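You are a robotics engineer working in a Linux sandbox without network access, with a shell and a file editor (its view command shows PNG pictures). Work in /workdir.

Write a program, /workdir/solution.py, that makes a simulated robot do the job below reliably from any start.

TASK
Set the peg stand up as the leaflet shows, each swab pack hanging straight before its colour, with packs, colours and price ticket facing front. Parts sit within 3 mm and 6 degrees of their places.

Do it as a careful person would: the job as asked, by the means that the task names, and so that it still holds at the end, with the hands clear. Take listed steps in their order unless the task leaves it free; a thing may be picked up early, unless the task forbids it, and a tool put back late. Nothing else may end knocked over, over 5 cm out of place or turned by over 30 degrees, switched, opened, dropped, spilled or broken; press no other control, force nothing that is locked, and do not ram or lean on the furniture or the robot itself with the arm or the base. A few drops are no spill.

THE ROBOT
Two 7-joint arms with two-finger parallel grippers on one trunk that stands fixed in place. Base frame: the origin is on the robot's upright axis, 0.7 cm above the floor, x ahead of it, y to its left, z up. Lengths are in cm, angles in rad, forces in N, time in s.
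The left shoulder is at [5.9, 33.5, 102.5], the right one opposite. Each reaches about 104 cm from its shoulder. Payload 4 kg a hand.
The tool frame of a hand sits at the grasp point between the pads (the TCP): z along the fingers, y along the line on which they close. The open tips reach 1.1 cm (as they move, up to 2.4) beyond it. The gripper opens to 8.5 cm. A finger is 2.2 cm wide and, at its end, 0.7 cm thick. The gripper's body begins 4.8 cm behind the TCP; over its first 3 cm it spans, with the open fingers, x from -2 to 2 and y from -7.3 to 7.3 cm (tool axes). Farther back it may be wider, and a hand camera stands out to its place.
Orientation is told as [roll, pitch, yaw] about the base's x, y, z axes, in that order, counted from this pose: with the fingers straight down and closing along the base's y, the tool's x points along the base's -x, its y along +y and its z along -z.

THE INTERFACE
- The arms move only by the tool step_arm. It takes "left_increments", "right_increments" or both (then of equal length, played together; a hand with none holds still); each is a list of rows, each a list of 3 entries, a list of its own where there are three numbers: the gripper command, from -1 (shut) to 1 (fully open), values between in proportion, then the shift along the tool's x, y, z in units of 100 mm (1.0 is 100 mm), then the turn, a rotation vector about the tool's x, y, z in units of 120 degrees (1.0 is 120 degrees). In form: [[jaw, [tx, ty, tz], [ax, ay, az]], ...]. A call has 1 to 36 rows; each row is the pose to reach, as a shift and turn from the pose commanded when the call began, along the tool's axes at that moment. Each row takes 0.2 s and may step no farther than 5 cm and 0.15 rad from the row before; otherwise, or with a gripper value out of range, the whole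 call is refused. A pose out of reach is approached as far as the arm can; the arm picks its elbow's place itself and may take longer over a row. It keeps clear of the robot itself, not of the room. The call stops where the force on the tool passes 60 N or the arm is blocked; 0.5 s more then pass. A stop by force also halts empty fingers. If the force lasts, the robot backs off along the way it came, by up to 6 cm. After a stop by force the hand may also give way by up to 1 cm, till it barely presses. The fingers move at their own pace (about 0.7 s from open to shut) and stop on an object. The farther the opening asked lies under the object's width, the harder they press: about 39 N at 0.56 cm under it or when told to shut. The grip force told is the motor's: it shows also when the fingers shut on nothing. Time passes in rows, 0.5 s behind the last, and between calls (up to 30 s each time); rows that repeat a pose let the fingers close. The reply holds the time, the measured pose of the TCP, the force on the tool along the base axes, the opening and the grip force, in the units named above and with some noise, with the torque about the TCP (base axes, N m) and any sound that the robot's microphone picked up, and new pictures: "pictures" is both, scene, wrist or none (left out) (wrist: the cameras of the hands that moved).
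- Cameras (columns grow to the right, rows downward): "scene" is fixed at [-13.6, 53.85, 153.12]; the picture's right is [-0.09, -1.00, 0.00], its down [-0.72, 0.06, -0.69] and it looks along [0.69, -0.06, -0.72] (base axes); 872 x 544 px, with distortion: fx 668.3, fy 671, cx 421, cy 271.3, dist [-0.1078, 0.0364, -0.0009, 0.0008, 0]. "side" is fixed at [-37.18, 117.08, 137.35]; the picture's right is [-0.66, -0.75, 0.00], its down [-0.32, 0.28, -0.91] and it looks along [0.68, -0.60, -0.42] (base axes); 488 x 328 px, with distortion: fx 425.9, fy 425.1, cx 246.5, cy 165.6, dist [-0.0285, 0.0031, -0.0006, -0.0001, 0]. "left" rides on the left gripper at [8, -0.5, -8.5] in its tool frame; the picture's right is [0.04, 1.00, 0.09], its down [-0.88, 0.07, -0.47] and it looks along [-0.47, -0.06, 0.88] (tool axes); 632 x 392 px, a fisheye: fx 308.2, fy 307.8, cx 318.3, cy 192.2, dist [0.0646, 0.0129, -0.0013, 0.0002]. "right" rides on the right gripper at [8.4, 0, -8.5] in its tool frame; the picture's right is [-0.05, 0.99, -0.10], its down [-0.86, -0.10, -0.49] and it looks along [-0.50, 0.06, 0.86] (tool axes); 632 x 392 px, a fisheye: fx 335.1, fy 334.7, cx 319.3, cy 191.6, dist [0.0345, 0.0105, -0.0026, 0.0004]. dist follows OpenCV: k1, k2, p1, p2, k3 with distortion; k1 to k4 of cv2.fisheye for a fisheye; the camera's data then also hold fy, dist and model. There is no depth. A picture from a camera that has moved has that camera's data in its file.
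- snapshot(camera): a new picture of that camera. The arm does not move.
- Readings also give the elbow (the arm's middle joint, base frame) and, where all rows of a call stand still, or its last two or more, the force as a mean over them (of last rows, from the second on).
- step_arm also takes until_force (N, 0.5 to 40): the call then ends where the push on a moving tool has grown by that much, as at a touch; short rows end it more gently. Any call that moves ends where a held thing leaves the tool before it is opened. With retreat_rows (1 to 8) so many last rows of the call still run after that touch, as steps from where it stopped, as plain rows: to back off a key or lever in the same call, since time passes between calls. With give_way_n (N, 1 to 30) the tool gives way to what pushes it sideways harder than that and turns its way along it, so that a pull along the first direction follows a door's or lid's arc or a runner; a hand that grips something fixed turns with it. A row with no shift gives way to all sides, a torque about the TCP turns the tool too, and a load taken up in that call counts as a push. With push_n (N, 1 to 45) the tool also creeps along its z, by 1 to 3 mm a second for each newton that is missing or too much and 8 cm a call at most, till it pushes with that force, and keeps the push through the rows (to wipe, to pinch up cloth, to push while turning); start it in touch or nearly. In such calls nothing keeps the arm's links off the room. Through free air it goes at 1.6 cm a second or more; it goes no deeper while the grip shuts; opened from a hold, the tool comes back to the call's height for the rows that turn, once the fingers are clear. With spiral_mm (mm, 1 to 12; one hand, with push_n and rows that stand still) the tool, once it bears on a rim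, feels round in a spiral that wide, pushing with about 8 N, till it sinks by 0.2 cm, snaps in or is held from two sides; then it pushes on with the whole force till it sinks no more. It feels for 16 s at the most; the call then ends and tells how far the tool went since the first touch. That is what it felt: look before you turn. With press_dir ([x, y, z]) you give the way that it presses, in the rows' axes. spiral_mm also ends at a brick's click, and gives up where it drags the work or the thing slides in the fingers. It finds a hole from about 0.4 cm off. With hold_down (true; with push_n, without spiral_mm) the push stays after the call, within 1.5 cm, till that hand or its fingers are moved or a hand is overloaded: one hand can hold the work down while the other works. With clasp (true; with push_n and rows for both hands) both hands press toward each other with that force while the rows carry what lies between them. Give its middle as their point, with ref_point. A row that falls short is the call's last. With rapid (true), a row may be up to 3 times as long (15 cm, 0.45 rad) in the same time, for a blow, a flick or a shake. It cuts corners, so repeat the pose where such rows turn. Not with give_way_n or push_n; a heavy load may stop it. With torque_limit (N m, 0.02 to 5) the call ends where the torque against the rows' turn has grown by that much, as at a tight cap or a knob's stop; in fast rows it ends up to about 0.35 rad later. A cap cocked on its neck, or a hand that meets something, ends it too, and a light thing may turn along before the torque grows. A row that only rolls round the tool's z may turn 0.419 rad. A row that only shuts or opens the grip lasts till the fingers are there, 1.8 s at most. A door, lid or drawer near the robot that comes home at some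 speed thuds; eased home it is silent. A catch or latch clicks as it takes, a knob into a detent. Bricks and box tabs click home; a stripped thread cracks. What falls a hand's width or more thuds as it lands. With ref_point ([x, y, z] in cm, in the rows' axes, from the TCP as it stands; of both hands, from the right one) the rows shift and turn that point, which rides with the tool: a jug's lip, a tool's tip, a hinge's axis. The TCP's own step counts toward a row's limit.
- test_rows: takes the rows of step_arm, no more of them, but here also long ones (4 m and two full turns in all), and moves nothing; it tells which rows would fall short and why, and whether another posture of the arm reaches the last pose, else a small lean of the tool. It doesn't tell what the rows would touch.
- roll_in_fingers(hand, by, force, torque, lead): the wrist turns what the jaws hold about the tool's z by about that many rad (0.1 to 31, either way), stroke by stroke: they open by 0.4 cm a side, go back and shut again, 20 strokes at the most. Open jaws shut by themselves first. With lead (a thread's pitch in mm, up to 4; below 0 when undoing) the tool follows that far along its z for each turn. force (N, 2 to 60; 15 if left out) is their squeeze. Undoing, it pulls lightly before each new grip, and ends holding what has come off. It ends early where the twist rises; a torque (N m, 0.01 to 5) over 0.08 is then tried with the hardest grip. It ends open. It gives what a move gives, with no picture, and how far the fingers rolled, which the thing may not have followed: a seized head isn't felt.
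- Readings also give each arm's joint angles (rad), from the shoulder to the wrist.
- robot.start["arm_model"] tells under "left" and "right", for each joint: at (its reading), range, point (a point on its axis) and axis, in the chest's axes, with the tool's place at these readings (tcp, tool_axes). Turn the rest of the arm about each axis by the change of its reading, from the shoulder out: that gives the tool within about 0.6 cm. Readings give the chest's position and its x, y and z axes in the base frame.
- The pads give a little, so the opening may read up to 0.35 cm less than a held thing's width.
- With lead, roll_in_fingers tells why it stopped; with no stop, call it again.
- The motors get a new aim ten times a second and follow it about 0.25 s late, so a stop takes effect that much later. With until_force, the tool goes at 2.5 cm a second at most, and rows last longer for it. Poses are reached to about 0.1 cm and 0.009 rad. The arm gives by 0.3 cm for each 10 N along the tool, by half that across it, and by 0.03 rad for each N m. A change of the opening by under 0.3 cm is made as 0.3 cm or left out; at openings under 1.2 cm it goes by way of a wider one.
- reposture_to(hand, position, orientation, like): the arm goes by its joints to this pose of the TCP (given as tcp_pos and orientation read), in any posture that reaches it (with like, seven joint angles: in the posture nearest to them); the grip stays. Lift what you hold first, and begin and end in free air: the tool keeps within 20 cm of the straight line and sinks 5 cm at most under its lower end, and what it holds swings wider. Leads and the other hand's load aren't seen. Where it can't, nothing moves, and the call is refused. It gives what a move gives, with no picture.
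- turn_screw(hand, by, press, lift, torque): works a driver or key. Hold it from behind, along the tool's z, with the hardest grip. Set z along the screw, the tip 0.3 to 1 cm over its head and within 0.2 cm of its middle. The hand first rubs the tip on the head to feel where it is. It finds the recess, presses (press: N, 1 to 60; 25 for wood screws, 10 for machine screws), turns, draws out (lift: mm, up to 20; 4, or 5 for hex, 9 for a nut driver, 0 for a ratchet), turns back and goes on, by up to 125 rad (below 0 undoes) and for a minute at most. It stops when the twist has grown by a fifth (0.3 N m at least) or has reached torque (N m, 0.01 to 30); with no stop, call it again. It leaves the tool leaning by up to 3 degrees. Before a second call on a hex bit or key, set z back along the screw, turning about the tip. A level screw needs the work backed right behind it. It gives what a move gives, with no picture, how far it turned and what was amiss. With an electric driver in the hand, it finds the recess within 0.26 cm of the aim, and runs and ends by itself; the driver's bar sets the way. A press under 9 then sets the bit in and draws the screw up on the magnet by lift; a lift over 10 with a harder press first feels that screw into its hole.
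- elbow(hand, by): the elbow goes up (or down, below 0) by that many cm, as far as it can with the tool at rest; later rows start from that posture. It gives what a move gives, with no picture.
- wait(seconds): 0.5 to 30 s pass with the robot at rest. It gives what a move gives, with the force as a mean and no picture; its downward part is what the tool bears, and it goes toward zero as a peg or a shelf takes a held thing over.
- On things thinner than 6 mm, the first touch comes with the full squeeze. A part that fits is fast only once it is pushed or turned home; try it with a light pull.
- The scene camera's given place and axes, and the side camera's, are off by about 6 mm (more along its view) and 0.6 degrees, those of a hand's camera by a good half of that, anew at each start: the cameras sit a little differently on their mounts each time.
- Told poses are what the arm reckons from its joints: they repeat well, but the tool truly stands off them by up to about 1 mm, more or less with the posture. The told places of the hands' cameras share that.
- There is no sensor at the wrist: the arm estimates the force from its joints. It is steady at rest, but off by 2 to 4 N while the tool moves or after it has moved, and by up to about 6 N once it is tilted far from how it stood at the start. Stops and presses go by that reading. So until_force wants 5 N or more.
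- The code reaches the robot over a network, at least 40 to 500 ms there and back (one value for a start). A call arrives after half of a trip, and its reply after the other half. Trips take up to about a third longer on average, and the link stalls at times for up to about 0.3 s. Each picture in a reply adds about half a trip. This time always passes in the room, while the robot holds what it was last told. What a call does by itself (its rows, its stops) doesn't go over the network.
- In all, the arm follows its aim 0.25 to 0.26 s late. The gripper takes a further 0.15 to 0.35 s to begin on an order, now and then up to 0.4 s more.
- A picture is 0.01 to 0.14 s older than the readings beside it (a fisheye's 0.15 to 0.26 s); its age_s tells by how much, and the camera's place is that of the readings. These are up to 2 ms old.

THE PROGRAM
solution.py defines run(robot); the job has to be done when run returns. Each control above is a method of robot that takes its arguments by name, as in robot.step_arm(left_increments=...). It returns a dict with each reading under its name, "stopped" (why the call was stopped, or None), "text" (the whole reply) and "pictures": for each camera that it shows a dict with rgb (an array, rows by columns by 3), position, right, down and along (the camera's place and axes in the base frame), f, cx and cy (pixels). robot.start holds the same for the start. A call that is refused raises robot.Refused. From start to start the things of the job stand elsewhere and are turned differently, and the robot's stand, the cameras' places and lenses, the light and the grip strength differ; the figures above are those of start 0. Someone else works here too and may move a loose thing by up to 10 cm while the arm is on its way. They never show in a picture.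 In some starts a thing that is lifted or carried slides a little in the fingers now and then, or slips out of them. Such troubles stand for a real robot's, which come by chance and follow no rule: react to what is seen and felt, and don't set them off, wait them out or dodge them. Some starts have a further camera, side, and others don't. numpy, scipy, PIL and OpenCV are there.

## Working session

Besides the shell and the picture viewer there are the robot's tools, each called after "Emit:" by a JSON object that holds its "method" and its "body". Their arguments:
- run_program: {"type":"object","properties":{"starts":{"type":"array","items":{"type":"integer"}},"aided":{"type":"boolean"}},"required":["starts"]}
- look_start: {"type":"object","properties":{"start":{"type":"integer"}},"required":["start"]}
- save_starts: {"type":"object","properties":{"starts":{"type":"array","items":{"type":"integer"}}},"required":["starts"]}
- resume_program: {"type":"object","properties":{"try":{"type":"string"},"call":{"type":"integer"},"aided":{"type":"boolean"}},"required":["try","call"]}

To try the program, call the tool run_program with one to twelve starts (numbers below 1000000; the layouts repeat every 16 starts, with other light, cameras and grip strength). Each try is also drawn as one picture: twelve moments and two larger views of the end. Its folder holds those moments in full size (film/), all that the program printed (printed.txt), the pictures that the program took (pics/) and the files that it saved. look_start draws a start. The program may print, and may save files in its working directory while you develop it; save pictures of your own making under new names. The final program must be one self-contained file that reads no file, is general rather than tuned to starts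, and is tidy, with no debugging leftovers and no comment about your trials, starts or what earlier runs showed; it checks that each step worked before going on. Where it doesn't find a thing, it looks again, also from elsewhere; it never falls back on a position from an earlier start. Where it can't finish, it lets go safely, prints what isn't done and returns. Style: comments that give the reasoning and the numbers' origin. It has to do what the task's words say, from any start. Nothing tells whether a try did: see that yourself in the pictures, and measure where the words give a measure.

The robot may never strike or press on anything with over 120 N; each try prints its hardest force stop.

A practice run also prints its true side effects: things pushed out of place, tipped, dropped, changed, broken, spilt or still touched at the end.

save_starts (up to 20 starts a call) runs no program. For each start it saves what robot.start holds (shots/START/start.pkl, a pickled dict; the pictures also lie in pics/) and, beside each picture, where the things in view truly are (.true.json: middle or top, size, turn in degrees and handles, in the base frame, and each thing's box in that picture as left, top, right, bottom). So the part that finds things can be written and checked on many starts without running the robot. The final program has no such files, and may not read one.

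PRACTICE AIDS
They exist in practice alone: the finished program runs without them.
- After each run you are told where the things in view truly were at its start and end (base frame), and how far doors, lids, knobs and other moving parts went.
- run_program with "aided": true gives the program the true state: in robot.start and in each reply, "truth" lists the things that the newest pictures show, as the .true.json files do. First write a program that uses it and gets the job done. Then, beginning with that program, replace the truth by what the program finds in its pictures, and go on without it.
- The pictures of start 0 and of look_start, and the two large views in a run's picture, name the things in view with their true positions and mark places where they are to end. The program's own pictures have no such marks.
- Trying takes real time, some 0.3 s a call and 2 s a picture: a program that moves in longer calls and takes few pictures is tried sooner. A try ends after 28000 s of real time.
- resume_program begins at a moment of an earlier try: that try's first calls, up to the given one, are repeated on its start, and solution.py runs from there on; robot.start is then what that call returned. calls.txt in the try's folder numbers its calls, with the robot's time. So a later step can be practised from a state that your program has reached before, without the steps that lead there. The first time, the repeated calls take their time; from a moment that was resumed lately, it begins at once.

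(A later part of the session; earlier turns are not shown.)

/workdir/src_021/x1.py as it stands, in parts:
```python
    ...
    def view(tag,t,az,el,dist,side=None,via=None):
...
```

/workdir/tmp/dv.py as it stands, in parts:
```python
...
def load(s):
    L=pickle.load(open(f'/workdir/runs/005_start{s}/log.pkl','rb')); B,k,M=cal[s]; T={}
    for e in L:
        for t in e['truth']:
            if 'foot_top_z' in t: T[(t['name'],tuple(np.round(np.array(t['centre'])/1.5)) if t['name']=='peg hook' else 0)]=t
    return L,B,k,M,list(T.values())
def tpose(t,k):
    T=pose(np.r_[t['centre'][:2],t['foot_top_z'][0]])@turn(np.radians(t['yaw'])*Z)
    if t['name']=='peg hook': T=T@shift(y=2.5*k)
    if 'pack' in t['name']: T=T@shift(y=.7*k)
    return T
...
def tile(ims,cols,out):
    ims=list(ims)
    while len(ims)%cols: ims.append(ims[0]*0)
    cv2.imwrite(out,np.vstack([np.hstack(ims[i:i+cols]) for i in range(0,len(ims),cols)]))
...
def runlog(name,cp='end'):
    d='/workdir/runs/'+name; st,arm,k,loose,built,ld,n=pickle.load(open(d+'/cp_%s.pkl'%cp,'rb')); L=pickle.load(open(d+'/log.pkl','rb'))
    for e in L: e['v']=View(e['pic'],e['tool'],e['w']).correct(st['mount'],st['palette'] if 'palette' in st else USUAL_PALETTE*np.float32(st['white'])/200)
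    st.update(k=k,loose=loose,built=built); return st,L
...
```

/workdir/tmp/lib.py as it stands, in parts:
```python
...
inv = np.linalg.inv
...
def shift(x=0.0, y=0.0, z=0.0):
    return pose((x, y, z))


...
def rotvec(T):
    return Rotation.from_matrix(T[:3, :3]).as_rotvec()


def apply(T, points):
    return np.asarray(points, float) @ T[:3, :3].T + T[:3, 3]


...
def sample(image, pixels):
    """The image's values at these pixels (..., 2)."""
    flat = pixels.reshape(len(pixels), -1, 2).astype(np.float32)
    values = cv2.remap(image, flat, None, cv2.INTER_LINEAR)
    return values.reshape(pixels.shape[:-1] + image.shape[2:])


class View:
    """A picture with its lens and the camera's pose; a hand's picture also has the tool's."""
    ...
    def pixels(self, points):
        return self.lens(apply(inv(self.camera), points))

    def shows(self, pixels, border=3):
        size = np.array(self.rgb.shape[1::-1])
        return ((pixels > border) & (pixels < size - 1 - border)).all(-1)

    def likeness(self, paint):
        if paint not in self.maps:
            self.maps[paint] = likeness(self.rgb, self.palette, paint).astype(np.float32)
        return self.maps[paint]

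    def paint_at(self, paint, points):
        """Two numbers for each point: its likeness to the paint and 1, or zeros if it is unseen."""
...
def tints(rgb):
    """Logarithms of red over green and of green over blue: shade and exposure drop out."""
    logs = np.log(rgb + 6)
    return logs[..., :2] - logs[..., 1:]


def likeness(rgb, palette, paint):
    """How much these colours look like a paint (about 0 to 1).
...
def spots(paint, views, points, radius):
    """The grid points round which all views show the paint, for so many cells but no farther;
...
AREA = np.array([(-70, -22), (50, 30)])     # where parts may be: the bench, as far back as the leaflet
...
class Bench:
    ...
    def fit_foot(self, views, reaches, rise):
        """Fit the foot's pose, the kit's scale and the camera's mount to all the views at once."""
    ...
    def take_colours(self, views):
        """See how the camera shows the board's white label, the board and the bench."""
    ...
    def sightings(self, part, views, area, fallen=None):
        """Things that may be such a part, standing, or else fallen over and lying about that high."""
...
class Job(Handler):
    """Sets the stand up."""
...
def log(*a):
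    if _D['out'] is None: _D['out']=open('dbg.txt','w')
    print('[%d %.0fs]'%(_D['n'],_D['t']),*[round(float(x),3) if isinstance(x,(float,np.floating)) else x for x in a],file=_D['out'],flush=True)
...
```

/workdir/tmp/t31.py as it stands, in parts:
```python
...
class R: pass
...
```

Emit:
{"method": "run_program", "body": {"starts": [98,216,34,24,211,28,103,213], "aided": true}}

```text
start 98: the program ran to its end; ended at 578 s after 302 calls; force stops 0; side effects: none; picture: runs/027_start98/film.png
truly, at the start (base frame, cm): back panel middle [38.3, 74.0, 81.3], turned 136.0 degrees; peg hook middle [28.3, 52.4, 73.9], turned 47.0 degrees; blue swab pack middle [56.8, 32.0, 77.5], turned -44.0 degrees; peg hook middle [26.8, 62.3, 74.7], turned -44.0 degrees; green swab pack middle [69.8, 29.4, 77.5], turned -44.0 degrees; peg hook middle [31.4, 46.3, 72.2], turned -15.0 degrees; orange swab pack middle [66.9, 42.4, 77.5], turned -44.0 degrees; price ticket middle [33.2, 68.8, 74.0], turned 136.0 degrees; stand foot middle [49.2, 50.5, 73.3], turned -44.0 degrees; peg stand board middle [49.2, 50.5, 72.9], turned -44.0 degrees
truly, at the end (base frame, cm): back panel middle [51.5, 52.9, 81.9], turned -44.0 degrees; peg hook middle [54.4, 46.7, 89.6], turned -44.0 degrees; blue swab pack middle [56.8, 32.0, 77.5], turned -44.0 degrees; peg hook middle [26.8, 62.3, 74.7], turned -44.0 degrees; green swab pack middle [69.8, 29.4, 77.5], turned -44.0 degrees; peg hook middle [45.3, 55.6, 89.6], turned -44.0 degrees; orange swab pack middle [66.9, 42.4, 77.5], turned -44.0 degrees; price ticket middle [33.2, 68.8, 74.0], turned 136.0 degrees
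hook: it was not found
hook: it was not found
Not done: blue pack, green pack, hook, orange pack, ticket

start 216: the program ran to its end; ended at 828 s after 461 calls; force stops 0; side effects: none; picture: runs/027_start216/film.png
truly, at the start (base frame, cm): back panel middle [34.4, 68.0, 80.7], turned 142.0 degrees; peg hook middle [21.4, 56.1, 73.7], turned 14.0 degrees; blue swab pack middle [56.3, 29.9, 77.1], turned -41.0 degrees; peg hook middle [37.8, 35.7, 72.8], turned -114.0 degrees; green swab pack middle [68.9, 28.0, 77.1], turned -42.0 degrees; peg hook middle [33.0, 47.5, 73.7], turned 18.0 degrees; orange swab pack middle [65.5, 40.4, 77.1], turned -41.0 degrees; price ticket middle [32.2, 65.4, 73.7], turned 139.0 degrees; stand foot middle [48.1, 47.3, 73.1], turned -41.0 degrees; peg stand board middle [48.1, 47.3, 72.7], turned -41.0 degrees
truly, at the end (base frame, cm): back panel middle [50.2, 49.7, 81.3], turned -41.0 degrees; peg hook middle [53.3, 43.9, 88.6], turned -41.0 degrees; blue swab pack middle [43.5, 51.4, 83.5], turned -42.0 degrees; peg hook middle [44.0, 52.0, 88.6], turned -41.0 degrees; green swab pack middle [48.3, 47.4, 83.5], turned -42.0 degrees; peg hook middle [48.7, 47.9, 88.6], turned -41.0 degrees; orange swab pack middle [52.9, 43.4, 83.5], turned -40.0 degrees; price ticket middle [45.2, 44.0, 74.9], turned -42.0 degrees; stand foot middle [48.1, 47.3, 73.1], turned -41.0 degrees; peg stand board middle [48.1, 47.3, 72.7], turned -41.0 degrees; peg stand leaflet middle [80.8, 54.2, 84.3], turned -40.0 degrees
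blue pack: it is not in the fingers as it was taken
blue pack: it is not seen at its place
The peg stand is set up.

start 34: the program ran to its end; ended at 654 s after 351 calls; force stops 0; side effects: none; picture: runs/027_start34/film.png
truly, at the start (base frame, cm): back panel middle [38.3, 74.0, 81.3], turned 136.0 degrees; peg hook middle [28.3, 52.4, 73.9], turned 47.0 degrees; blue swab pack middle [56.7, 32.0, 77.5], turned -44.0 degrees; peg hook middle [26.8, 62.3, 74.7], turned -44.0 degrees; green swab pack middle [69.8, 29.4, 77.5], turned -44.0 degrees; peg hook middle [31.4, 46.3, 72.2], turned -15.0 degrees; orange swab pack middle [66.9, 42.4, 77.5], turned -44.0 degrees; price ticket middle [33.2, 68.8, 74.0], turned 136.0 degrees; stand foot middle [49.2, 50.6, 73.3], turned -44.0 degrees; peg stand board middle [49.2, 50.6, 72.9], turned -44.0 degrees; peg stand leaflet middle [80.6, 57.6, 84.5], turned -39.0 degrees
truly, at the end (base frame, cm): back panel middle [51.5, 52.9, 81.9], turned -44.0 degrees; peg hook middle [54.3, 46.7, 89.5], turned -44.0 degrees; blue swab pack middle [44.7, 55.1, 84.1], turned -45.0 degrees; peg hook middle [49.8, 51.1, 89.6], turned -44.0 degrees; green swab pack middle [54.7, 36.9, 73.8], turned -45.0 degrees; peg hook middle [45.2, 55.6, 89.5], turned -44.0 degrees; orange swab pack middle [53.8, 46.2, 84.1], turned -45.0 degrees; price ticket middle [33.2, 68.8, 74.0], turned 136.0 degrees; stand foot middle [49.2, 50.6, 73.3], turned -44.0 degrees; peg stand board middle [49.2, 50.6, 72.9], turned -44.0 degrees; peg stand leaflet middle [80.6, 57.6, 84.5], turned -39.0 degrees
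green pack: the arm stopped in row 13 (left hand): the held thing left the tool; the commanded pose is now the measured one
green pack: there is no way to take it as it lies
green pack: there is no way to take it as it lies
green pack: there is no way to take it as it lies
green pack: there is no way to take it as it lies
green pack: there is no way to take it as it lies
green pack: there is no way to take it as it lies
green pack: there is no way to take it as it lies
green pack: there is no way to take it as it lies
green pack: there is no way to take it as it lies
Not done: green pack, ticket

start 24: the program ran to its end; ended at 730 s after 372 calls; force stops 0; side effects: none; picture: runs/027_start24/film.png
truly, at the start (base frame, cm): back panel middle [34.4, 68.0, 80.7], turned 142.0 degrees; peg hook middle [21.4, 56.1, 73.7], turned 14.0 degrees; blue swab pack middle [56.3, 29.9, 77.1], turned -41.0 degrees; peg hook middle [37.8, 35.7, 72.8], turned -114.0 degrees; green swab pack middle [68.9, 28.0, 77.1], turned -42.0 degrees; peg hook middle [33.0, 47.5, 73.7], turned 18.0 degrees; orange swab pack middle [65.5, 40.4, 77.1], turned -41.0 degrees; price ticket middle [32.2, 65.4, 73.7], turned 139.0 degrees; stand foot middle [48.1, 47.3, 73.1], turned -41.0 degrees; peg stand board middle [48.1, 47.3, 72.7], turned -41.0 degrees
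truly, at the end (base frame, cm): back panel middle [50.2, 49.7, 81.3], turned -41.0 degrees; peg hook middle [53.2, 43.9, 88.6], turned -41.0 degrees; blue swab pack middle [43.5, 51.5, 83.5], turned -42.0 degrees; peg hook middle [44.0, 52.0, 88.6], turned -41.0 degrees; green swab pack middle [48.1, 47.3, 83.5], turned -42.0 degrees; peg hook middle [48.7, 47.9, 88.6], turned -41.0 degrees; orange swab pack middle [52.7, 43.3, 83.5], turned -40.0 degrees; price ticket middle [45.1, 44.0, 74.9], turned -41.0 degrees; stand foot middle [48.1, 47.3, 73.1], turned -41.0 degrees; peg stand board middle [48.0, 47.3, 72.7], turned -41.0 degrees; peg stand leaflet middle [80.8, 54.2, 84.3], turned -40.0 degrees
The peg stand is set up.

start 211: the program ran to its end; ended at 613 s after 328 calls; force stops 0; side effects: none; picture: runs/027_start211/film.png
truly, at the start (base frame, cm): back panel middle [46.5, 70.4, 80.8], turned 129.0 degrees; peg hook middle [23.4, 73.1, 72.8], turned -164.0 degrees; blue swab pack middle [59.7, 28.1, 77.1], turned -51.0 degrees; peg hook middle [64.6, 50.0, 73.7], turned 19.0 degrees; green swab pack middle [72.0, 24.3, 77.1], turned -51.0 degrees; peg hook middle [44.7, 35.2, 73.7], turned -23.0 degrees; orange swab pack middle [70.6, 37.0, 77.1], turned -51.0 degrees; price ticket middle [41.0, 66.0, 73.8], turned 129.0 degrees; stand foot middle [54.4, 46.7, 73.1], turned -51.0 degrees; peg stand board middle [54.4, 46.7, 72.7], turned -51.0 degrees
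truly, at the end (base frame, cm): back panel middle [56.9, 48.7, 81.3], turned -51.0 degrees; peg hook middle [51.2, 52.0, 88.7], turned -51.0 degrees; blue swab pack middle [50.7, 51.6, 83.5], turned -51.0 degrees; peg hook middle [55.1, 47.2, 88.7], turned -51.0 degrees; green swab pack middle [54.6, 46.7, 83.5], turned -51.0 degrees; peg hook middle [59.0, 42.5, 88.7], turned -51.0 degrees; orange swab pack middle [58.5, 42.1, 83.5], turned -51.0 degrees; price ticket middle [51.0, 43.9, 74.9], turned -51.0 degrees; stand foot middle [54.4, 46.7, 73.1], turned -51.0 degrees; peg stand board middle [54.4, 46.7, 72.7], turned -51.0 degrees
The peg stand is set up.

start 28: the program ran to its end; ended at 781 s after 357 calls; force stops 0; side effects: none; picture: runs/027_start28/film.png
truly, at the start (base frame, cm): back panel middle [45.0, 67.6, 82.0], turned 130.0 degrees; peg hook middle [25.6, 59.4, 74.8], turned -104.0 degrees; blue swab pack middle [59.0, 24.9, 78.3], turned -50.0 degrees; peg hook middle [34.5, 52.5, 74.8], turned 91.0 degrees; green swab pack middle [71.5, 21.1, 78.3], turned -49.0 degrees; peg hook middle [38.0, 33.6, 73.1], turned -149.0 degrees; orange swab pack middle [69.9, 34.0, 78.3], turned -50.0 degrees; price ticket middle [39.5, 63.0, 74.9], turned 130.0 degrees; stand foot middle [53.4, 43.6, 74.2], turned -50.0 degrees; peg stand board middle [53.4, 43.6, 73.8], turned -50.0 degrees
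truly, at the end (base frame, cm): back panel middle [55.8, 45.8, 82.6], turned -50.0 degrees; peg hook middle [54.0, 44.2, 90.1], turned -50.0 degrees; blue swab pack middle [49.3, 48.4, 84.8], turned -50.0 degrees; peg hook middle [58.1, 39.4, 90.1], turned -50.0 degrees; green swab pack middle [53.5, 43.8, 84.8], turned -50.0 degrees; peg hook middle [50.0, 48.9, 90.1], turned -50.0 degrees; orange swab pack middle [57.5, 38.9, 84.8], turned -49.0 degrees; price ticket middle [49.8, 40.7, 76.0], turned -50.0 degrees; stand foot middle [53.4, 43.6, 74.2], turned -50.0 degrees; peg stand board middle [53.4, 43.6, 73.8], turned -50.0 degrees; peg stand leaflet middle [87.9, 45.3, 85.4], turned -52.0 degrees
The peg stand is set up.

start 103: the program ran to its end; ended at 682 s after 343 calls; force stops 0; side effects: none; picture: runs/027_start103/film.png
truly, at the start (base frame, cm): back panel middle [36.6, 71.6, 81.4], turned 136.0 degrees; peg hook middle [16.3, 59.8, 73.4], turned -179.0 degrees; blue swab pack middle [55.5, 30.3, 77.7], turned -44.0 degrees; peg hook middle [32.4, 48.6, 74.1], turned -53.0 degrees; green swab pack middle [68.4, 27.9, 77.7], turned -44.0 degrees; peg hook middle [23.2, 77.8, 72.4], turned -111.0 degrees; orange swab pack middle [65.4, 40.7, 77.7], turned -44.0 degrees; price ticket middle [31.6, 66.4, 74.2], turned 136.0 degrees; stand foot middle [47.7, 48.5, 73.5], turned -44.0 degrees; peg stand board middle [47.7, 48.5, 73.1], turned -44.0 degrees
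truly, at the end (base frame, cm): back panel middle [50.0, 50.9, 82.0], turned -43.0 degrees; peg hook middle [48.3, 49.1, 89.5], turned -43.0 degrees; blue swab pack middle [43.3, 52.9, 84.2], turned -44.0 degrees; peg hook middle [52.9, 44.8, 89.5], turned -43.0 degrees; green swab pack middle [47.9, 48.7, 84.2], turned -43.0 degrees; peg hook middle [43.8, 53.4, 89.5], turned -43.0 degrees; orange swab pack middle [52.5, 44.3, 84.2], turned -42.0 degrees; price ticket middle [44.6, 45.1, 75.4], turned -44.0 degrees; stand foot middle [47.8, 48.5, 73.5], turned -43.0 degrees; peg stand board middle [47.7, 48.5, 73.1], turned -44.0 degrees; peg stand leaflet middle [81.4, 58.4, 84.7], turned -43.0 degrees
The peg stand is set up.

start 213: the program ran to its end; ended at 859 s after 430 calls; force stops 0; side effects: none; picture: runs/027_start213/film.png
truly, at the start (base frame, cm): back panel middle [48.0, 71.9, 82.3], turned 129.0 degrees; peg hook middle [32.4, 72.9, 74.6], turned 24.0 degrees; blue swab pack middle [61.2, 29.7, 78.7], turned -51.0 degrees; peg hook middle [31.1, 51.8, 73.5], turned -73.0 degrees; green swab pack middle [73.5, 25.8, 78.7], turned -51.0 degrees; peg hook middle [63.4, 56.0, 75.2], turned -148.0 degrees; orange swab pack middle [72.1, 38.5, 78.7], turned -51.0 degrees; price ticket middle [42.6, 67.5, 75.3], turned 129.0 degrees; stand foot middle [55.9, 48.2, 74.7], turned -51.0 degrees; peg stand board middle [55.9, 48.2, 74.2], turned -51.0 degrees
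truly, at the end (base frame, cm): back panel middle [58.5, 50.2, 82.9], turned -50.0 degrees; peg hook middle [60.5, 44.0, 90.2], turned -50.0 degrees; blue swab pack middle [52.1, 53.1, 85.1], turned -50.0 degrees; peg hook middle [52.7, 53.5, 90.2], turned -50.0 degrees; green swab pack middle [56.0, 48.2, 85.1], turned -50.0 degrees; peg hook middle [56.6, 48.7, 90.2], turned -50.0 degrees; orange swab pack middle [60.0, 43.5, 85.1], turned -51.0 degrees; price ticket middle [52.5, 45.3, 76.4], turned -51.0 degrees; stand foot middle [56.0, 48.2, 74.7], turned -50.0 degrees; peg stand board middle [55.9, 48.2, 74.2], turned -51.0 degrees
orange pack: it is not seen at its place
The peg stand is set up.
```

```bash
cd /workdir; cd tmp; python3 fin.py '027*' | cut -c1-230; grep -n "found peg\|found hook" ../runs/027_start98/dbg.txt | cut -c1-200; cat t28.py; cat crops.py; cat t31.py
```

```text
027_start103  ba(-1,-1,0;y1 t0) ho(1,-2,-2;y1 t3) ho(-1,-2,-2;y1 t3) ho(-1,-1,-2;y1 t3) bl(1,-1,-1;y0 t5) gr(-1,0,-1;y1 t5) or(-1,0,-1;y2 t5) pr(0,0,0;y0 t0) 
       pa:T-0.1e ho:ee ho:e ho:e pa: bl:t gr:t or:t ti:T-0.0e pa: bl: gr: or:
027_start211  ba(0,-1,0;y0 t0) ho(0,-1,-1;y0 t3) ho(1,-1,-1;y0 t3) ho(0,0,-1;y0 t3) bl(0,0,-1;y0 t5) gr(1,-1,-1;y0 t5) or(0,0,-1;y0 t5) pr(0,1,-1;y0 t0) 
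       pa:T-0.1e ho:e ho:e ho:e pa: bl:t gr:t or:t ti:T0.1be pa: bl: gr: or:
027_start213  ba(0,-1,0;y1 t0) ho(0,-1,-2;y1 t3) ho(0,-2,-2;y1 t3) ho(-1,-1,-2;y1 t3) bl(-1,-2,-1;y1 t5) gr(0,-2,-1;y1 t6) or(0,-1,-1;y0 t5) pr(0,-1,-2;y0 t0) 
       pa:T1.7e ho:e ho:e ho:e pa: bl:t gr:t or:t! or:t ti:T-0.0e pa: bl:A bl: gr: or: pa: bl: gr: or:
027_start216  ba(0,-1,-1;y0 t0) ho(0,-1,-3;y0 t3) ho(1,-1,-3;y0 t3) ho(-1,-1,-3;y0 t3) bl(1,-2,-2;y-1 t5) gr(1,0,-2;y-1 t5) or(0,0,-2;y1 t5) pr(0,1,-1;y-1 t0) 
       pa:T-0.0e ho:e ho:e ho:e pa: bl:t! bl:! bl:tA bl:A bl: gr:t or:t ti:T-0.4e pa: bl:A bl: gr: or: pa: bl: gr: or:
027_start24  ba(0,-1,0;y1 t0) ho(-1,-1,-1;y1 t3) ho(0,-1,-1;y1 t3) ho(0,-1,-1;y1 t3) bl(-1,-1,0;y0 t5) gr(0,-2,0;y0 t5) or(0,-2,0;y2 t5) pr(0,0,-1;y1 t0) 
       pa:T-0.1e ho:e ho:e ho:e pa: bl:t gr:tA gr: or:tA or: ti:T0.1e pa:A pa: bl: gr: or:
027_start28  ba(-1,-1,0;y0 t0) ho(0,-1,-1;y0 t3) ho(-1,-1,-1;y0 t3) ho(0,-1,-1;y0 t3) bl(0,-3,-1;y0 t5) gr(-1,0,-1;y0 t5) or(0,-1,-1;y1 t5) pr(-1,-1,-1;y0 t3) 
       pa:T0.0e ho:Re ho:e ho:e pa: bl:tA bl: gr:t or:t ti:T0.2e pa: bl: gr: or:
027_start34  ba(0,-1,1;y0 t0) ho(0,-2,-1;y0 t3) ho(1,-2,0;y0 t0) ho(0,-2,-1;y0 t3) bl(0,-2,-1;y-1 t5) gr-- or(0,-1,-1;y-1 t5) pr-- 
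       pa:T-0.1e ho:e ho:e ho:e pa: bl:t gr:! gr:! gr:! gr:! gr:! or:t pa: bl: gr:! gr:! gr:! gr:! gr:! or:
027_start98  ba(0,-1,0;y0 t0) ho(1,-1,0;y0 t0) ho(0,0,0;y0 t0) bl-- gr-- or-- pr-- 
       pa:T-0.0e ho:ee ho:e ho:! pa: ho:!
5:[14 24s] #3 found hook m0.12 [ -6.89 -13.87   0.86] [ 75.6  63.3 -77.6] 0.479 [0.12, 0.11, 0.1] ERR [0.22 0.   0.88] yaw -152/-15.0 tilt 89/90
6:[14 24s] #4 found hook m0.11 [-18.25 -13.12   0.72] [ 1.   1.  90.9] 0.507 [0.12, 0.11, 0.1] ERR [0.57 0.07 0.79] yaw 46/47.0 tilt 1/0
37:[72 146s] #14 found hook m0.39 [ -7.02 -14.11   0.25] [ 76.4  66.4 -79.5] 0.743 [0.39, 0.16, 0.14] ERR [ 0.04 -0.08  0.22] yaw 119/-15.0 tilt 90/90
73:[136 255s] #30 found hook m0.38 [-18.65 -13.26   0.09] [ 0.2 -0.1 90.3] 0.799 [0.38, 0.26, 0.08] ERR [ 0.06 -0.07  0.08] yaw 46/47.0 tilt 0/0
75:[144 282s] #31 found hook m0.53 [-18.65 -13.34   0.03] [-1.1  1.6 90.4] 0.846 [0.53, 0.4, 0.1] ERR [ 0.07 -0.08  0.01] yaw 46/47.0 tilt 2/0
from dv import *
st,L=runlog(sys.argv[1]); a,b=map(int,sys.argv[2:4]); E=[e for e in L if a<=e['n']<=b]; print([e['n'] for e in E])
tile([show(e['v']) for e in E][:6],3,'a.jpg')
import sys,pickle,cv2,numpy as np,glob,re
# crops.py 'run glob' regex-on-"k tag name" [cols]
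ims=[]
for d in sorted(glob.glob('/workdir/runs/'+sys.argv[1])):
    for k,tag,name,j in pickle.load(open(d+'/crops.pkl','rb')):
        if re.search(sys.argv[2],f'{k} {tag} {name}'):
            im=cv2.imdecode(j,1); cv2.putText(im,d.split('start')[-1],(3,314),0,.5,(0,255,255),1,cv2.LINE_AA); ims.append(im)
print(len(ims)); ims=ims[:30]; cols=min(6,len(ims))
while len(ims)%cols: ims.append(ims[0]*0)
cv2.imwrite('/workdir/tmp/a.jpg',np.vstack([np.hstack(ims[i:i+cols]) for i in range(0,len(ims),cols)]))
from dv import *
import lib
class R: pass
def job(run):
    r=R(); r.start=pickle.load(open('/workdir/shots/%d/start.pkl'%(int(run.split('start')[1])%16),'rb'))
    J=restore('/workdir/runs/%s/cp_end.pkl'%run,r); J.helper=Arm(r,'right'); J.arm=Arm(r,'left'); J.guest=NO_BOXES; J.fell={}; lib.log=lambda *a:print(*a); return J
if __name__=='__main__':
  for run in ('015_start3','016_start9'):
    J=job(run); st,L=runlog(run); p=J.kit.packs['orange']
    if run=='015_start3': E=[e for e in L if 268<=e['n']<=274]; J.find(p,[e['v'] for e in E],np.array([[5,-5],[27,17]]))
    th=[t for t in J.loose if t.part.name==p.name][-1]; t=time.time()
    print(J.way_up(th,th.pose)[0],[(w@J.board[:3,:3],(inv(J.board)@T)[:3,2:].T) for T,w in itertools.islice(J.drags(th),1)],time.time()-t)
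  k=J.kit.scale; J.loose=[]
  for p in (p,J.kit.ticket):
    t=time.time(); out=[]
    for f in flat_grasps(p,k)[::1 if p.kind=='ticket' else 5]:
        J.grasp=f; out.append(min([m[0] for g in grasps(p,k)[::3] for h in helper_grasps(p,k) if h.hand().gap(f.hand()+g.hand())>.4 for m in J.meetings(h,g)]+[9]))
    print(np.array(out),time.time()-t)
```

```bash
cd /workdir/tmp; cat dv.py; python3 t28.py 027_start98 0 14
```

```text
import sys; sys.path.insert(0,'/workdir/tmp')
from lib import *; import pickle,time
np.set_printoptions(precision=2,suppress=True,linewidth=200)
cal=pickle.load(open('/workdir/tmp/cal.pkl','rb'))
def load(s):
    L=pickle.load(open(f'/workdir/runs/005_start{s}/log.pkl','rb')); B,k,M=cal[s]; T={}
    for e in L:
        for t in e['truth']:
            if 'foot_top_z' in t: T[(t['name'],tuple(np.round(np.array(t['centre'])/1.5)) if t['name']=='peg hook' else 0)]=t
    return L,B,k,M,list(T.values())
def tpose(t,k):
    T=pose(np.r_[t['centre'][:2],t['foot_top_z'][0]])@turn(np.radians(t['yaw'])*Z)
    if t['name']=='peg hook': T=T@shift(y=2.5*k)
    if 'pack' in t['name']: T=T@shift(y=.7*k)
    return T
def views(L,B,k,M):
    V=[View(e['pic'],e['tool'],e['w']).correct(M,(200,)*3) for e in L]
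    P=plane(B,np.arange(-5,5,.2)*k,np.arange(-12.8,-11.4,.2)*k).reshape(-1,3)
    lab=np.concatenate([sample(v.rgb,v.pixels(P)) for v in V[:4]]); w=np.median(lab[lab[:,2]>np.quantile(lab[:,2],.6)],0)
    return [v.correct(M,w) for v in V]
def tile(ims,cols,out):
    ims=list(ims)
    while len(ims)%cols: ims.append(ims[0]*0)
    cv2.imwrite(out,np.vstack([np.hstack(ims[i:i+cols]) for i in range(0,len(ims),cols)]))
def crop(v,part,Ts,half=50,k=4,cols=((0,255,0),(0,0,255),(255,255,0)),centre=None):
    c=v.pixels(apply(Ts[0],part.solid.corners().mean(0) if centre is None else centre)[None])[0]
    A=np.array([[k,0,k*(half-c[0])],[0,k,k*(half-c[1])]]); im=cv2.warpAffine((255*(v.rgb*200/v.white/255).clip(0,1)**.7).astype(np.uint8)[:,:,::-1],A,(2*half*k,)*2,flags=cv2.INTER_CUBIC)
    for T,col in zip(Ts,cols):
        P=part.outline(apply(inv(T),v.camera[:3,3]))[0]
        for p in v.pixels(apply(T,P)): cv2.circle(im,tuple(np.int32((A@np.r_[p,1])*16)),20,col,-1,cv2.LINE_AA,4)
    return im
def runlog(name,cp='end'):
    d='/workdir/runs/'+name; st,arm,k,loose,built,ld,n=pickle.load(open(d+'/cp_%s.pkl'%cp,'rb')); L=pickle.load(open(d+'/log.pkl','rb'))
    for e in L: e['v']=View(e['pic'],e['tool'],e['w']).correct(st['mount'],st['palette'] if 'palette' in st else USUAL_PALETTE*np.float32(st['white'])/200)
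    st.update(k=k,loose=loose,built=built); return st,L
def show(v): return (255*(v.rgb*200/v.white/255).clip(0,1)**.7).astype(np.uint8)[:,:,::-1].copy()
[3, 5, 7, 10, 12, 14]
```

View /workdir/tmp/a.jpg

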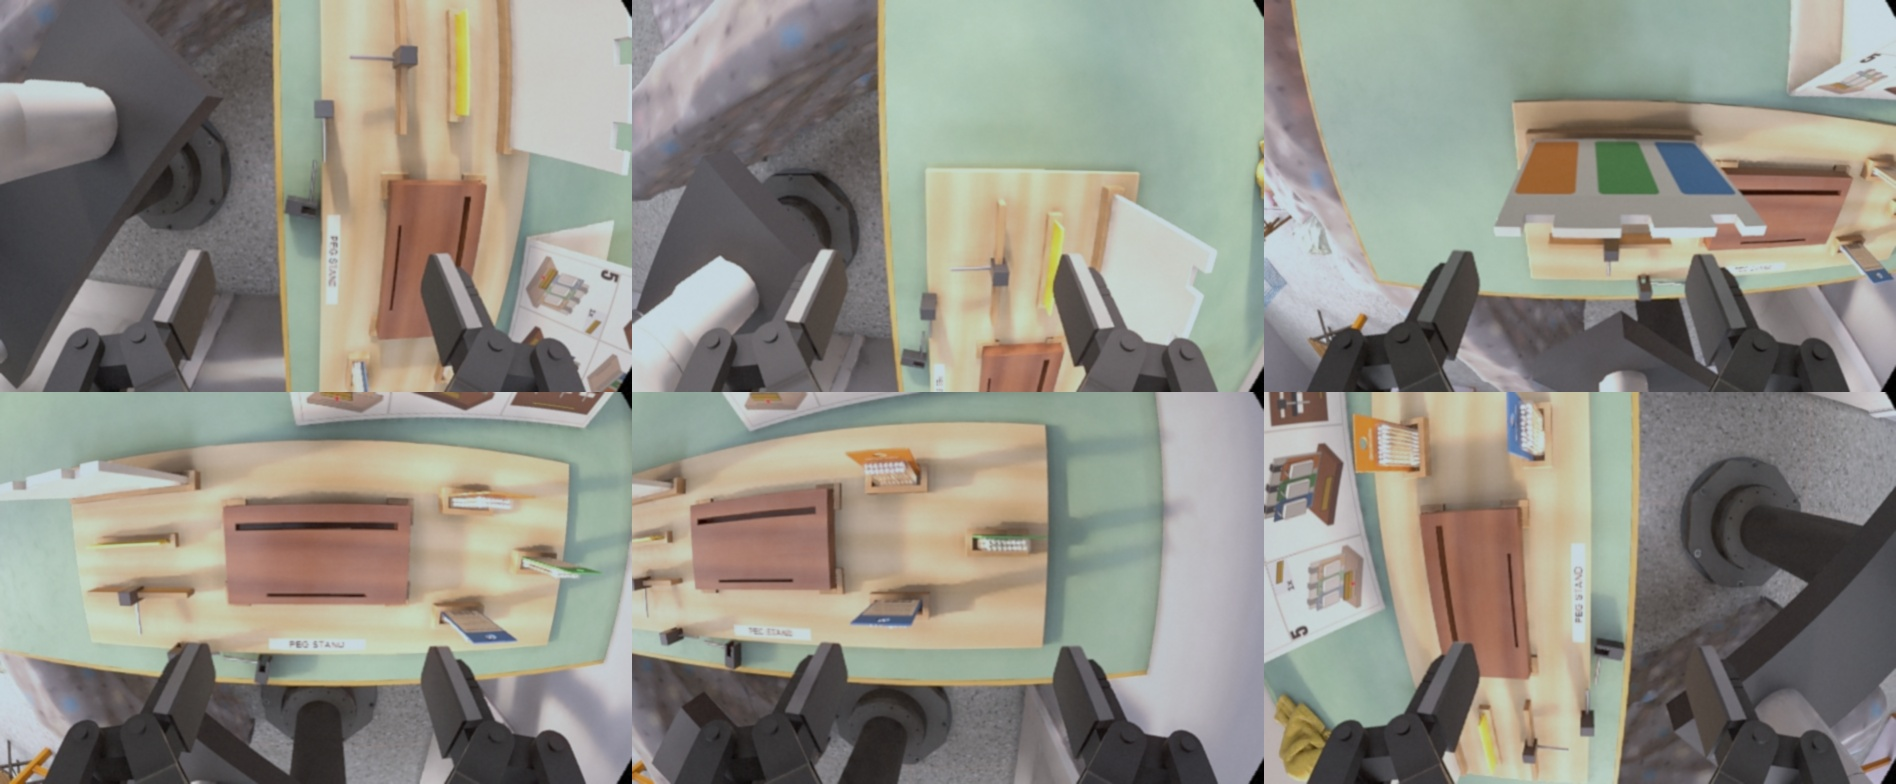

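```bash
cd /workdir/tmp; cat > t50.py <<'E'
from dv import *
import lib
run=sys.argv[1]
st,L=runlog(run); V=[e['v'] for e in L[:6]]; print(st['palette'])
ims=[]
for e in L[:6]:
    v=e['v']
    for t in e['truth']:
        if 'hook' in t['name'] and t['tilt']<5:
            T=tpose(t,st['k']); p=v.pixels(apply(T,np.array([[0,0,3.0]])));
            if v.shows(p)[0]:
                c=sample(v.rgb,p)[0]; n=c*200/st['palette'][0]; print(np.round(t['centre']),p[0].round(),c.round(),tints(n),np.log((n.mean()+6)/160).round(2),sample(v.likeness('black'),p))
    ims.append(cv2.cvtColor((v.likeness('black')*255).astype(np.uint8),cv2.COLOR_GRAY2BGR))
tile(ims,3,'a.jpg')
print(tints(st['palette']*200/st['palette'][0]))
E
python3 t50.py 027_start98
```

```text
[[280.58 254.39 242.57]
 [326.51 242.   186.85]
 [217.93 234.08 199.39]]
[28. 52. 74.] [324. 108.] [111. 100. 106.] [ 0.01 -0.1 ] -0.6 [1.]
[27. 62. 75.] [409.  55.] [94. 82. 86.] [ 0.04 -0.09] -0.78 [1.]
[28. 52. 74.] [296. 310.] [93. 80. 83.] [ 0.05 -0.08] -0.8 [1.]
[27. 62. 75.] [369. 275.] [92. 81. 84.] [ 0.02 -0.07] -0.8 [1.]
[28. 52. 74.] [380. 292.] [93. 80. 79.] [ 0.05 -0.04] -0.82 [1.]
[27. 62. 75.] [346. 252.] [98. 83. 83.] [ 0.06 -0.04] -0.77 [1.]
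[28. 52. 74.] [175. 265.] [49. 39. 38.] [ 0.11 -0.  ] -1.43 [1.]
[27. 62. 75.] [126. 205.] [124. 104. 109.] [ 0.07 -0.09] -0.54 [0.99]
[28. 52. 74.] [ 34. 246.] [104.  88.  91.] [ 0.07 -0.08] -0.71 [0.97]
[28. 52. 74.] [322. 336.] [114.  97.  99.] [ 0.06 -0.06] -0.62 [0.99]
[27. 62. 75.] [264. 364.] [103.  83.  84.] [ 0.11 -0.06] -0.76 [0.87]
[[ 0.    0.  ]
 [ 0.2   0.2 ]
 [-0.16  0.11]]
```

View /workdir/tmp/a.jpg

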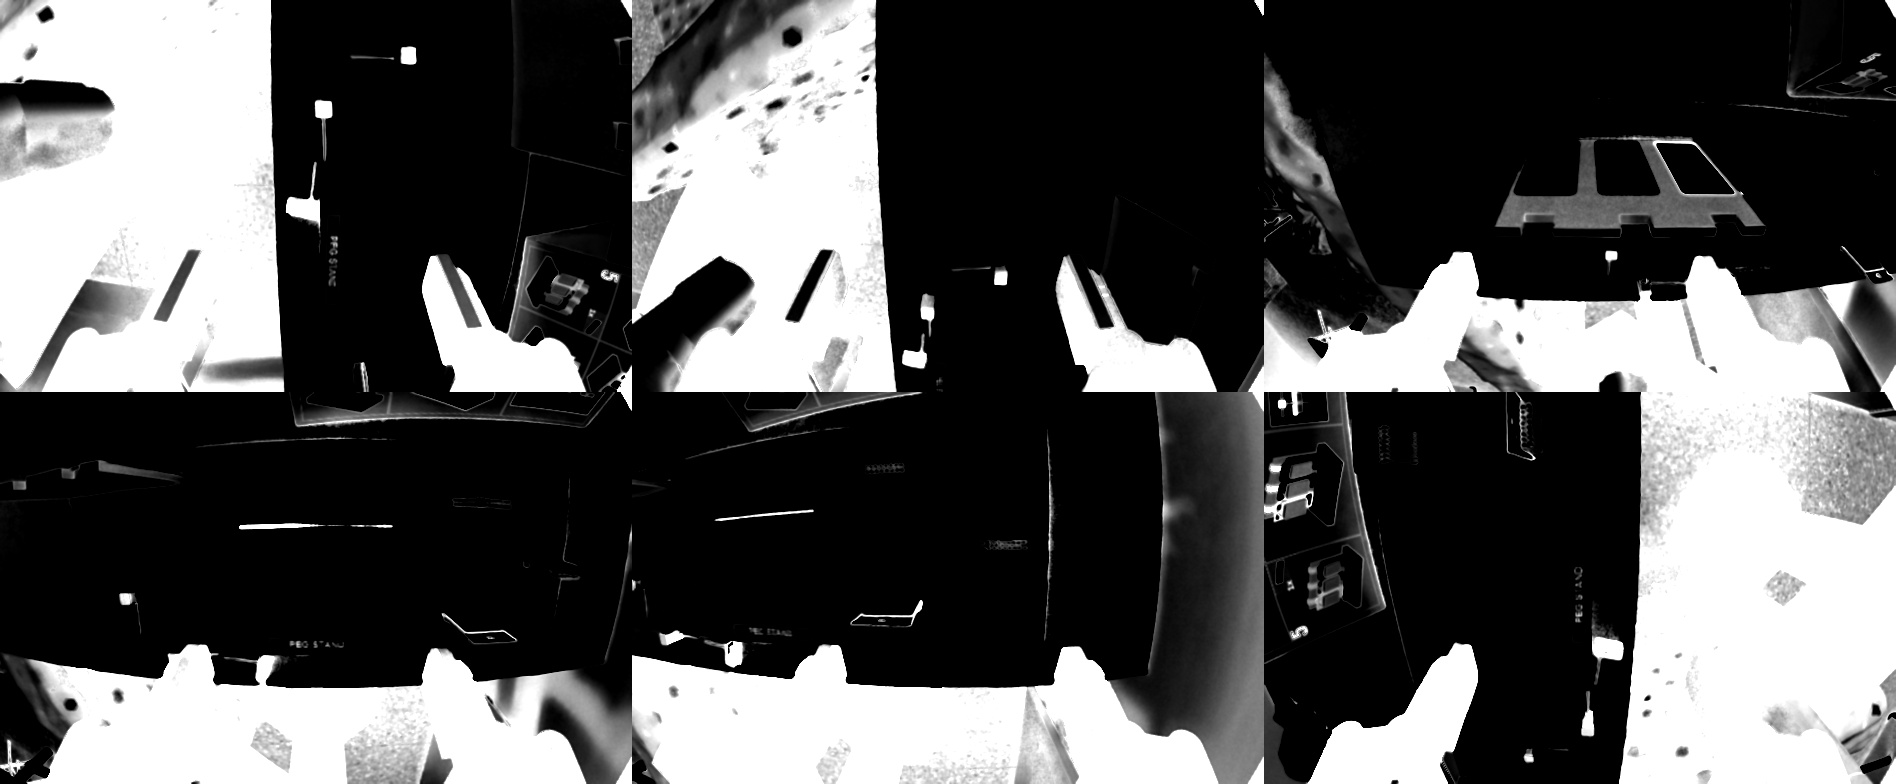

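```bash
cd /workdir/tmp; cat > t51.py <<'E'
from dv import *
import lib
from t31 import R
run=sys.argv[1]
d='/workdir/runs/'+run
L=pickle.load(open(d+'/log.pkl','rb')); st,_,k,*_=pickle.load(open(d+'/cp_board.pkl','rb'))
R.start=pickle.load(open('/workdir/shots/0/start.pkl','rb')); J=Job(R); lib.log=lambda *a:print(*a); lib.report=lambda *a:None
J.board=st['board']@shift(.5,-.6,.5)
V=[View(e['pic'],e['tool'],e['w']) for e in L[:6]]; sh=J.fit_foot(V,(30, 22, 15, 10, 6, 4, 3, 2),2); J.take_colours(V)
print((inv(st['board'])@J.board)[:3,3],st['mount'][:3,3],rotvec(st['mount']))
def spots2(paint, views, points, radius):
    like, seen = np.moveaxis([view.paint_at(paint, points) for view in views], -1, 0)
    agreed = (np.sqrt(like).sum(0) / (seen.sum(0) + 0.3)) ** 2 * (seen.sum(0) > 1.5)
    blob = ndimage.gaussian_filter(agreed, radius, mode="constant") - ndimage.gaussian_filter(agreed, 4.2 * radius)
    peaks = (blob == ndimage.maximum_filter(blob, int(5 * radius))) & (blob > 0.01)
    o=np.argsort(-blob[peaks]); print(np.c_[apply(inv(J.board),points[peaks][o]),blob[peaks][o]][:30])
    return spots(paint,views,points,radius)
lib.spots=spots2
for t in J.sightings(J.kit.hook,V,AREA): print(apply(inv(J.board),t.middle),round(t.merit,2),round(t.dev[0],2))
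E
python3 t51.py 027_start98 | cut -c1-200; grep -n "Kit\b" ../src/b_models.py | head -3; sed -n 1,200p ../src/b_models.py
```

```text
foot [-0.57  0.52 -0.28 -0.   -0.    0.23 -0.14  0.4   0.   -0.   -0.  ] 0.7516025817417564 0.9664773954873916 [49.05 50.43 72.26] -44.460745024688116
[-0.07 -0.08  0.22] [ 0.27 -0.41  0.45] [-0.   -0.   -0.01]
[[ -6.8  -15.2    0.48   0.56]
 [-18.4  -13.2    1.35   0.37]
 [ 22.   -20.     0.48   0.31]
 [ 26.4  -19.6    0.48   0.3 ]
 [ -0.4  -20.     0.48   0.29]
 [-28.4  -20.     0.48   0.29]
 [-30.8  -20.     0.48   0.29]
 [-14.4  -20.     0.48   0.28]
 [-34.4  -20.     0.48   0.28]
 [-18.   -20.     0.48   0.27]
 [ 14.4  -20.     0.48   0.26]
 [ 18.4   28.4    0.48   0.26]
 [-21.6  -20.     0.48   0.26]
 [  4.   -20.     0.48   0.26]
 [-42.8  -19.6    0.48   0.25]
 [-52.   -19.6    0.48   0.25]
 [-48.4  -20.     0.48   0.23]
 [ -8.8  -20.     0.48   0.22]
 [ 42.4  -20.8    0.48   0.21]
 [ 37.2  -20.8    0.48   0.2 ]
 [ 33.2  -19.6    0.48   0.18]
 [  3.6   16.     0.48   0.18]
 [  8.    16.4    0.48   0.15]
 [ 23.6   18.     0.48   0.12]
 [ 20.4   17.6    0.48   0.12]
 [ 26.4   18.4    0.48   0.11]
 [-61.6  -19.2    0.48   0.1 ]
 [ 11.6   16.8    0.48   0.1 ]
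 [ -1.6   28.4    0.48   0.09]
 [ 15.6   17.2    0.48   0.09]]
[ -7.33 -15.88   0.17] 0.25 0.64
[ -7.09 -15.07   0.9 ] 0.12 0.49
[ -6.93 -14.53   0.03] 0.1 0.45
[ -7.29 -15.89   0.07] 0.11 0.57
[ -7.15 -15.77  -0.08] 0.03 0.32
[ -7.45 -15.38   0.17] 0.04 0.33
[-18.56 -13.23   1.92] 0.29 0.73
[-18.53 -13.23   1.89] 0.18 0.6
[-18.42 -14.28   1.06] 0.08 0.41
[-18.52 -12.25   1.01] 0.07 0.39
[-18.   -13.43   1.76] 0.02 0.27
[-19.29 -13.13   1.84] 0.02 0.24
[ 2.23 15.95  0.47] 0.04 0.31
[ 5.79 15.23 -0.32] 0.02 0.26
[ 3.58 17.15 -0.32] 0.02 0.25
[ 2.01 15.99  1.05] 0.01 0.19
[ 2.63 17.05 -0.33] 0.02 0.25
[ 5.77 16.01  0.73] 0.01 0.21
[ 8.97 17.61 -0.36] 0.03 0.3
[ 7.75 15.43 -0.3 ] 0.03 0.31
[ 6.99 17.04  0.6 ] 0.01 0.21
[ 9.09 16.66  0.5 ] 0.02 0.25
[ 7.61 16.33  1.52] 0.02 0.26
[ 8.11 16.81  0.24] 0.01 0.16
60:class Kit:
# ---------------------------------------------------------------- the kit
# Sizes are measured on the kit at full size; a kit may be some percent smaller throughout.
# A part's frame has its origin amid its underside, its front toward -y and z up. The board's
# frame is that of the foot, which lies between stops amid the board.

FOOT_TOP, BOARD_THICKNESS = 2.6, 0.9
PANEL_Y, TICKET_Y = 3.5, -4.8           # the middles of the two slots
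NOTCHES, NOTCH_WIDTH = (-6.6, 0.0, 6.6), 2.1
NOTCH_FLOOR, HOOK_SLOT = 17.4, 1.8      # over the panel's and the hook's underside
PEG = np.array([(0, -0.94, 0.9), (0, -5.92, 1.33)])     # root and tip
PEG_RADIUS, PACK_HOLE = 0.19, 9.9
COLOURS = ("blue", "green", "orange")
QUARTER = np.pi / 2


class Part:
    """A thing made of boxes in one or more paints, with points along its edges.

    stances are the turns in which it may rest, each with the height at which its paint shows best.
    """

    def __init__(self, name, scale, step, bevel, stances=(), peg=False, clear=(), bare=0, **spans):
        self.name, self.kind, self.paint = name, name.split()[-1], next(iter(spans))
        painted = {paint: Boxes.spanning(*np.multiply(s, scale)) for paint, s in spans.items()}
        self.boxes = self.solid = sum(painted.values(), Boxes.spanning(*np.multiply(clear, scale)))
        edges = [(point - bevel * faces.sum(0), along, faces, bevel, paint)
                 for paint in painted for point, along, faces in painted[paint].edges(step)]
        if peg:
            root, tip = PEG * scale
            edges += [(p, side * (tip - root) / 13, side * np.array([X, Z]), PEG_RADIUS * scale, "steel")
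                      for p in np.linspace(root, tip, 14)[1:-1] for side in (-1, 1)]
            self.solid += Boxes(frame((root + tip) / 2, tip - root, X),
                                [PEG_RADIUS] * 2 + [norm(tip - root) / 2])
        self.points, self.along, self.faces, self.radius, self.paints = map(np.array, zip(*edges))
        self.bare = self.points[:, 2] >= bare * scale
        self.size = np.ptp(self.boxes.corners(), axis=0)
        self.middle = Z * self.size[2] / 2
        self.focus = self.middle + Z * bare * scale / 2
        self.stances = [(self.resting(turn(spin)), height * scale) for spin, height in stances]

    def resting(self, spin):
        """The pose with this turn, the focus over the origin and the lowest corner level with it."""
        T = spin @ pose(-self.focus)
        return shift(z=-self.solid.at(T).corners()[:, 2].min()) @ T

    def outline(self, eye):
        """Points on the outlines seen from there, their lines, their ways outward, their paints."""
        sight = eye - self.points
        peg = self.paints == "steel"
        outward = unit(np.cross(self.along, sight))
        outward[~peg & ((outward * self.faces.sum(1)).sum(1) < 0)] *= -1
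        points = self.points + outward * self.radius[:, None]
        seen = peg | ((self.faces @ sight[..., None] > 0).sum((1, 2)) == 1)
        # An edge counts only if the line of sight grazes it and meets the part nowhere else.
        grazed = self.points + (0.02 + np.sqrt(2) * self.radius[:, None]) * outward
        seen &= ~self.boxes.hide(2 * grazed - eye, eye)
        return points[seen], self.along[seen], outward[seen], self.paints[seen]


class Kit:
    """The parts, and the fittings of the board, at one scale."""

    def __init__(self, scale):
        self.scale = scale
        on_top = (FOOT_TOP, FOOT_TOP + 0.01)
        self.foot = Part("foot", scale, 0.9, 0, brown=[(-10.93, 10.93, -5.93, 5.93, 0, FOOT_TOP)],
                         slot=[(-9.55, 9.55, PANEL_Y - 0.45, PANEL_Y + 0.45, *on_top),
                               (-6.05, 6.05, TICKET_Y - 0.2, TICKET_Y + 0.2, *on_top)])
        teeth = np.r_[-9.5, np.add.outer(NOTCHES, (-NOTCH_WIDTH / 2, NOTCH_WIDTH / 2)).ravel(), 9.5].reshape(-1, 2)
        self.panel = Part("panel", scale, 0.5, 0.1, [(0 * X, 16.5)], bare=3,
                          white=[(-9.5, 9.5, -0.4, 0.4, 0, NOTCH_FLOOR)]
                          + [(*x, -0.4, 0.4, NOTCH_FLOOR, 19) for x in teeth])
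        self.hook = Part("hook", scale, 0.35, 0.17, peg=True,
                         stances=[(QUARTER * v, 1.4) for v in (0 * X, Y, -Y, -X, 2 * X)],
                         black=[(-1, 1, -0.94, 0.94, HOOK_SLOT, 3.8), (-1, 1, 0.44, 0.94, 0, HOOK_SLOT),
                                (-1, 1, -0.94, -0.44, 0, HOOK_SLOT)])
        self.packs = {colour: Part(colour + " pack", scale, 0.4, 0.03, [(0 * X, 9.7)], bare=8.6,
                                   clear=[(-2.2, 2.2, -1.5, -0.1, 0.4, 8.2)],
                                   **{colour: [(-2.73, 2.73, -0.1, 0.1, 0, 11.06)]}) for colour in COLOURS}
        self.ticket = Part("ticket", scale, 0.4, 0.05, [(0 * X, 2.8)], bare=1.5,
                           yellow=[(-6, 6, -0.15, 0.15, 0, 4)])
        # Middle, half size and height of: the racks of panel and ticket, the hooks' rail, the
        # packs' holders and the stops round the foot.
        fittings = [(-25, 9.5, 10.3, 1.15, 2), (-25, 2, 6.8, 0.95, 1.2), (-25, -5, 8.5, 0.4, 2.6),
                    (19, 6.8, 3.6, 1.55, 2), (19, -8.2, 3.6, 1.55, 2), (30.5, -0.7, 3.6, 1.55, 2),
                    (0, 0, 11.9, 6.9, 0.7)]
        self.fittings = self.foot.boxes + Boxes.spanning(
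            *scale * np.array([(x - a, x + a, y - b, y + b, 0, h) for x, y, a, b, h in fittings]))
        # Behind the board stands the leaflet, leaning back by 20 degrees.
        self.leaflet = Boxes.spanning((-20, 50, 0, 9, 0, 29)).at(shift(y=19) @ turn(-0.35 * X))
        self.ground = Boxes.spanning(scale * np.array([-37, 37, -14, 14, -5, 0]),
                                     (-200, 200, -30, 200, -50, -BOARD_THICKNESS * scale))

    def named(self, name):
        return next(part for part in (self.panel, self.hook, self.ticket, *self.packs.values()) if part.name == name)

    def keep_leaflet_behind(self, points):
        """The leaflet's place is a safe guess, which gives way to what is seen to lie there."""
        local = apply(inv(self.leaflet.poses[0]), points[points[:, 0] > -15])
        self.leaflet.poses = self.leaflet.poses @ shift(y=np.max(local[:, 1] + self.leaflet.halves[0, 1] + 1, initial=0))

    def floor(self, points):
        """The height of the bench, the board or the foot under these points of the board's frame."""
        x, y = abs(np.moveaxis(points, -1, 0)[:2]) / self.scale
        return self.scale * (FOOT_TOP * ((x < 11) & (y < 6)) - BOARD_THICKNESS * ((x > 37) | (y > 14)))
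```

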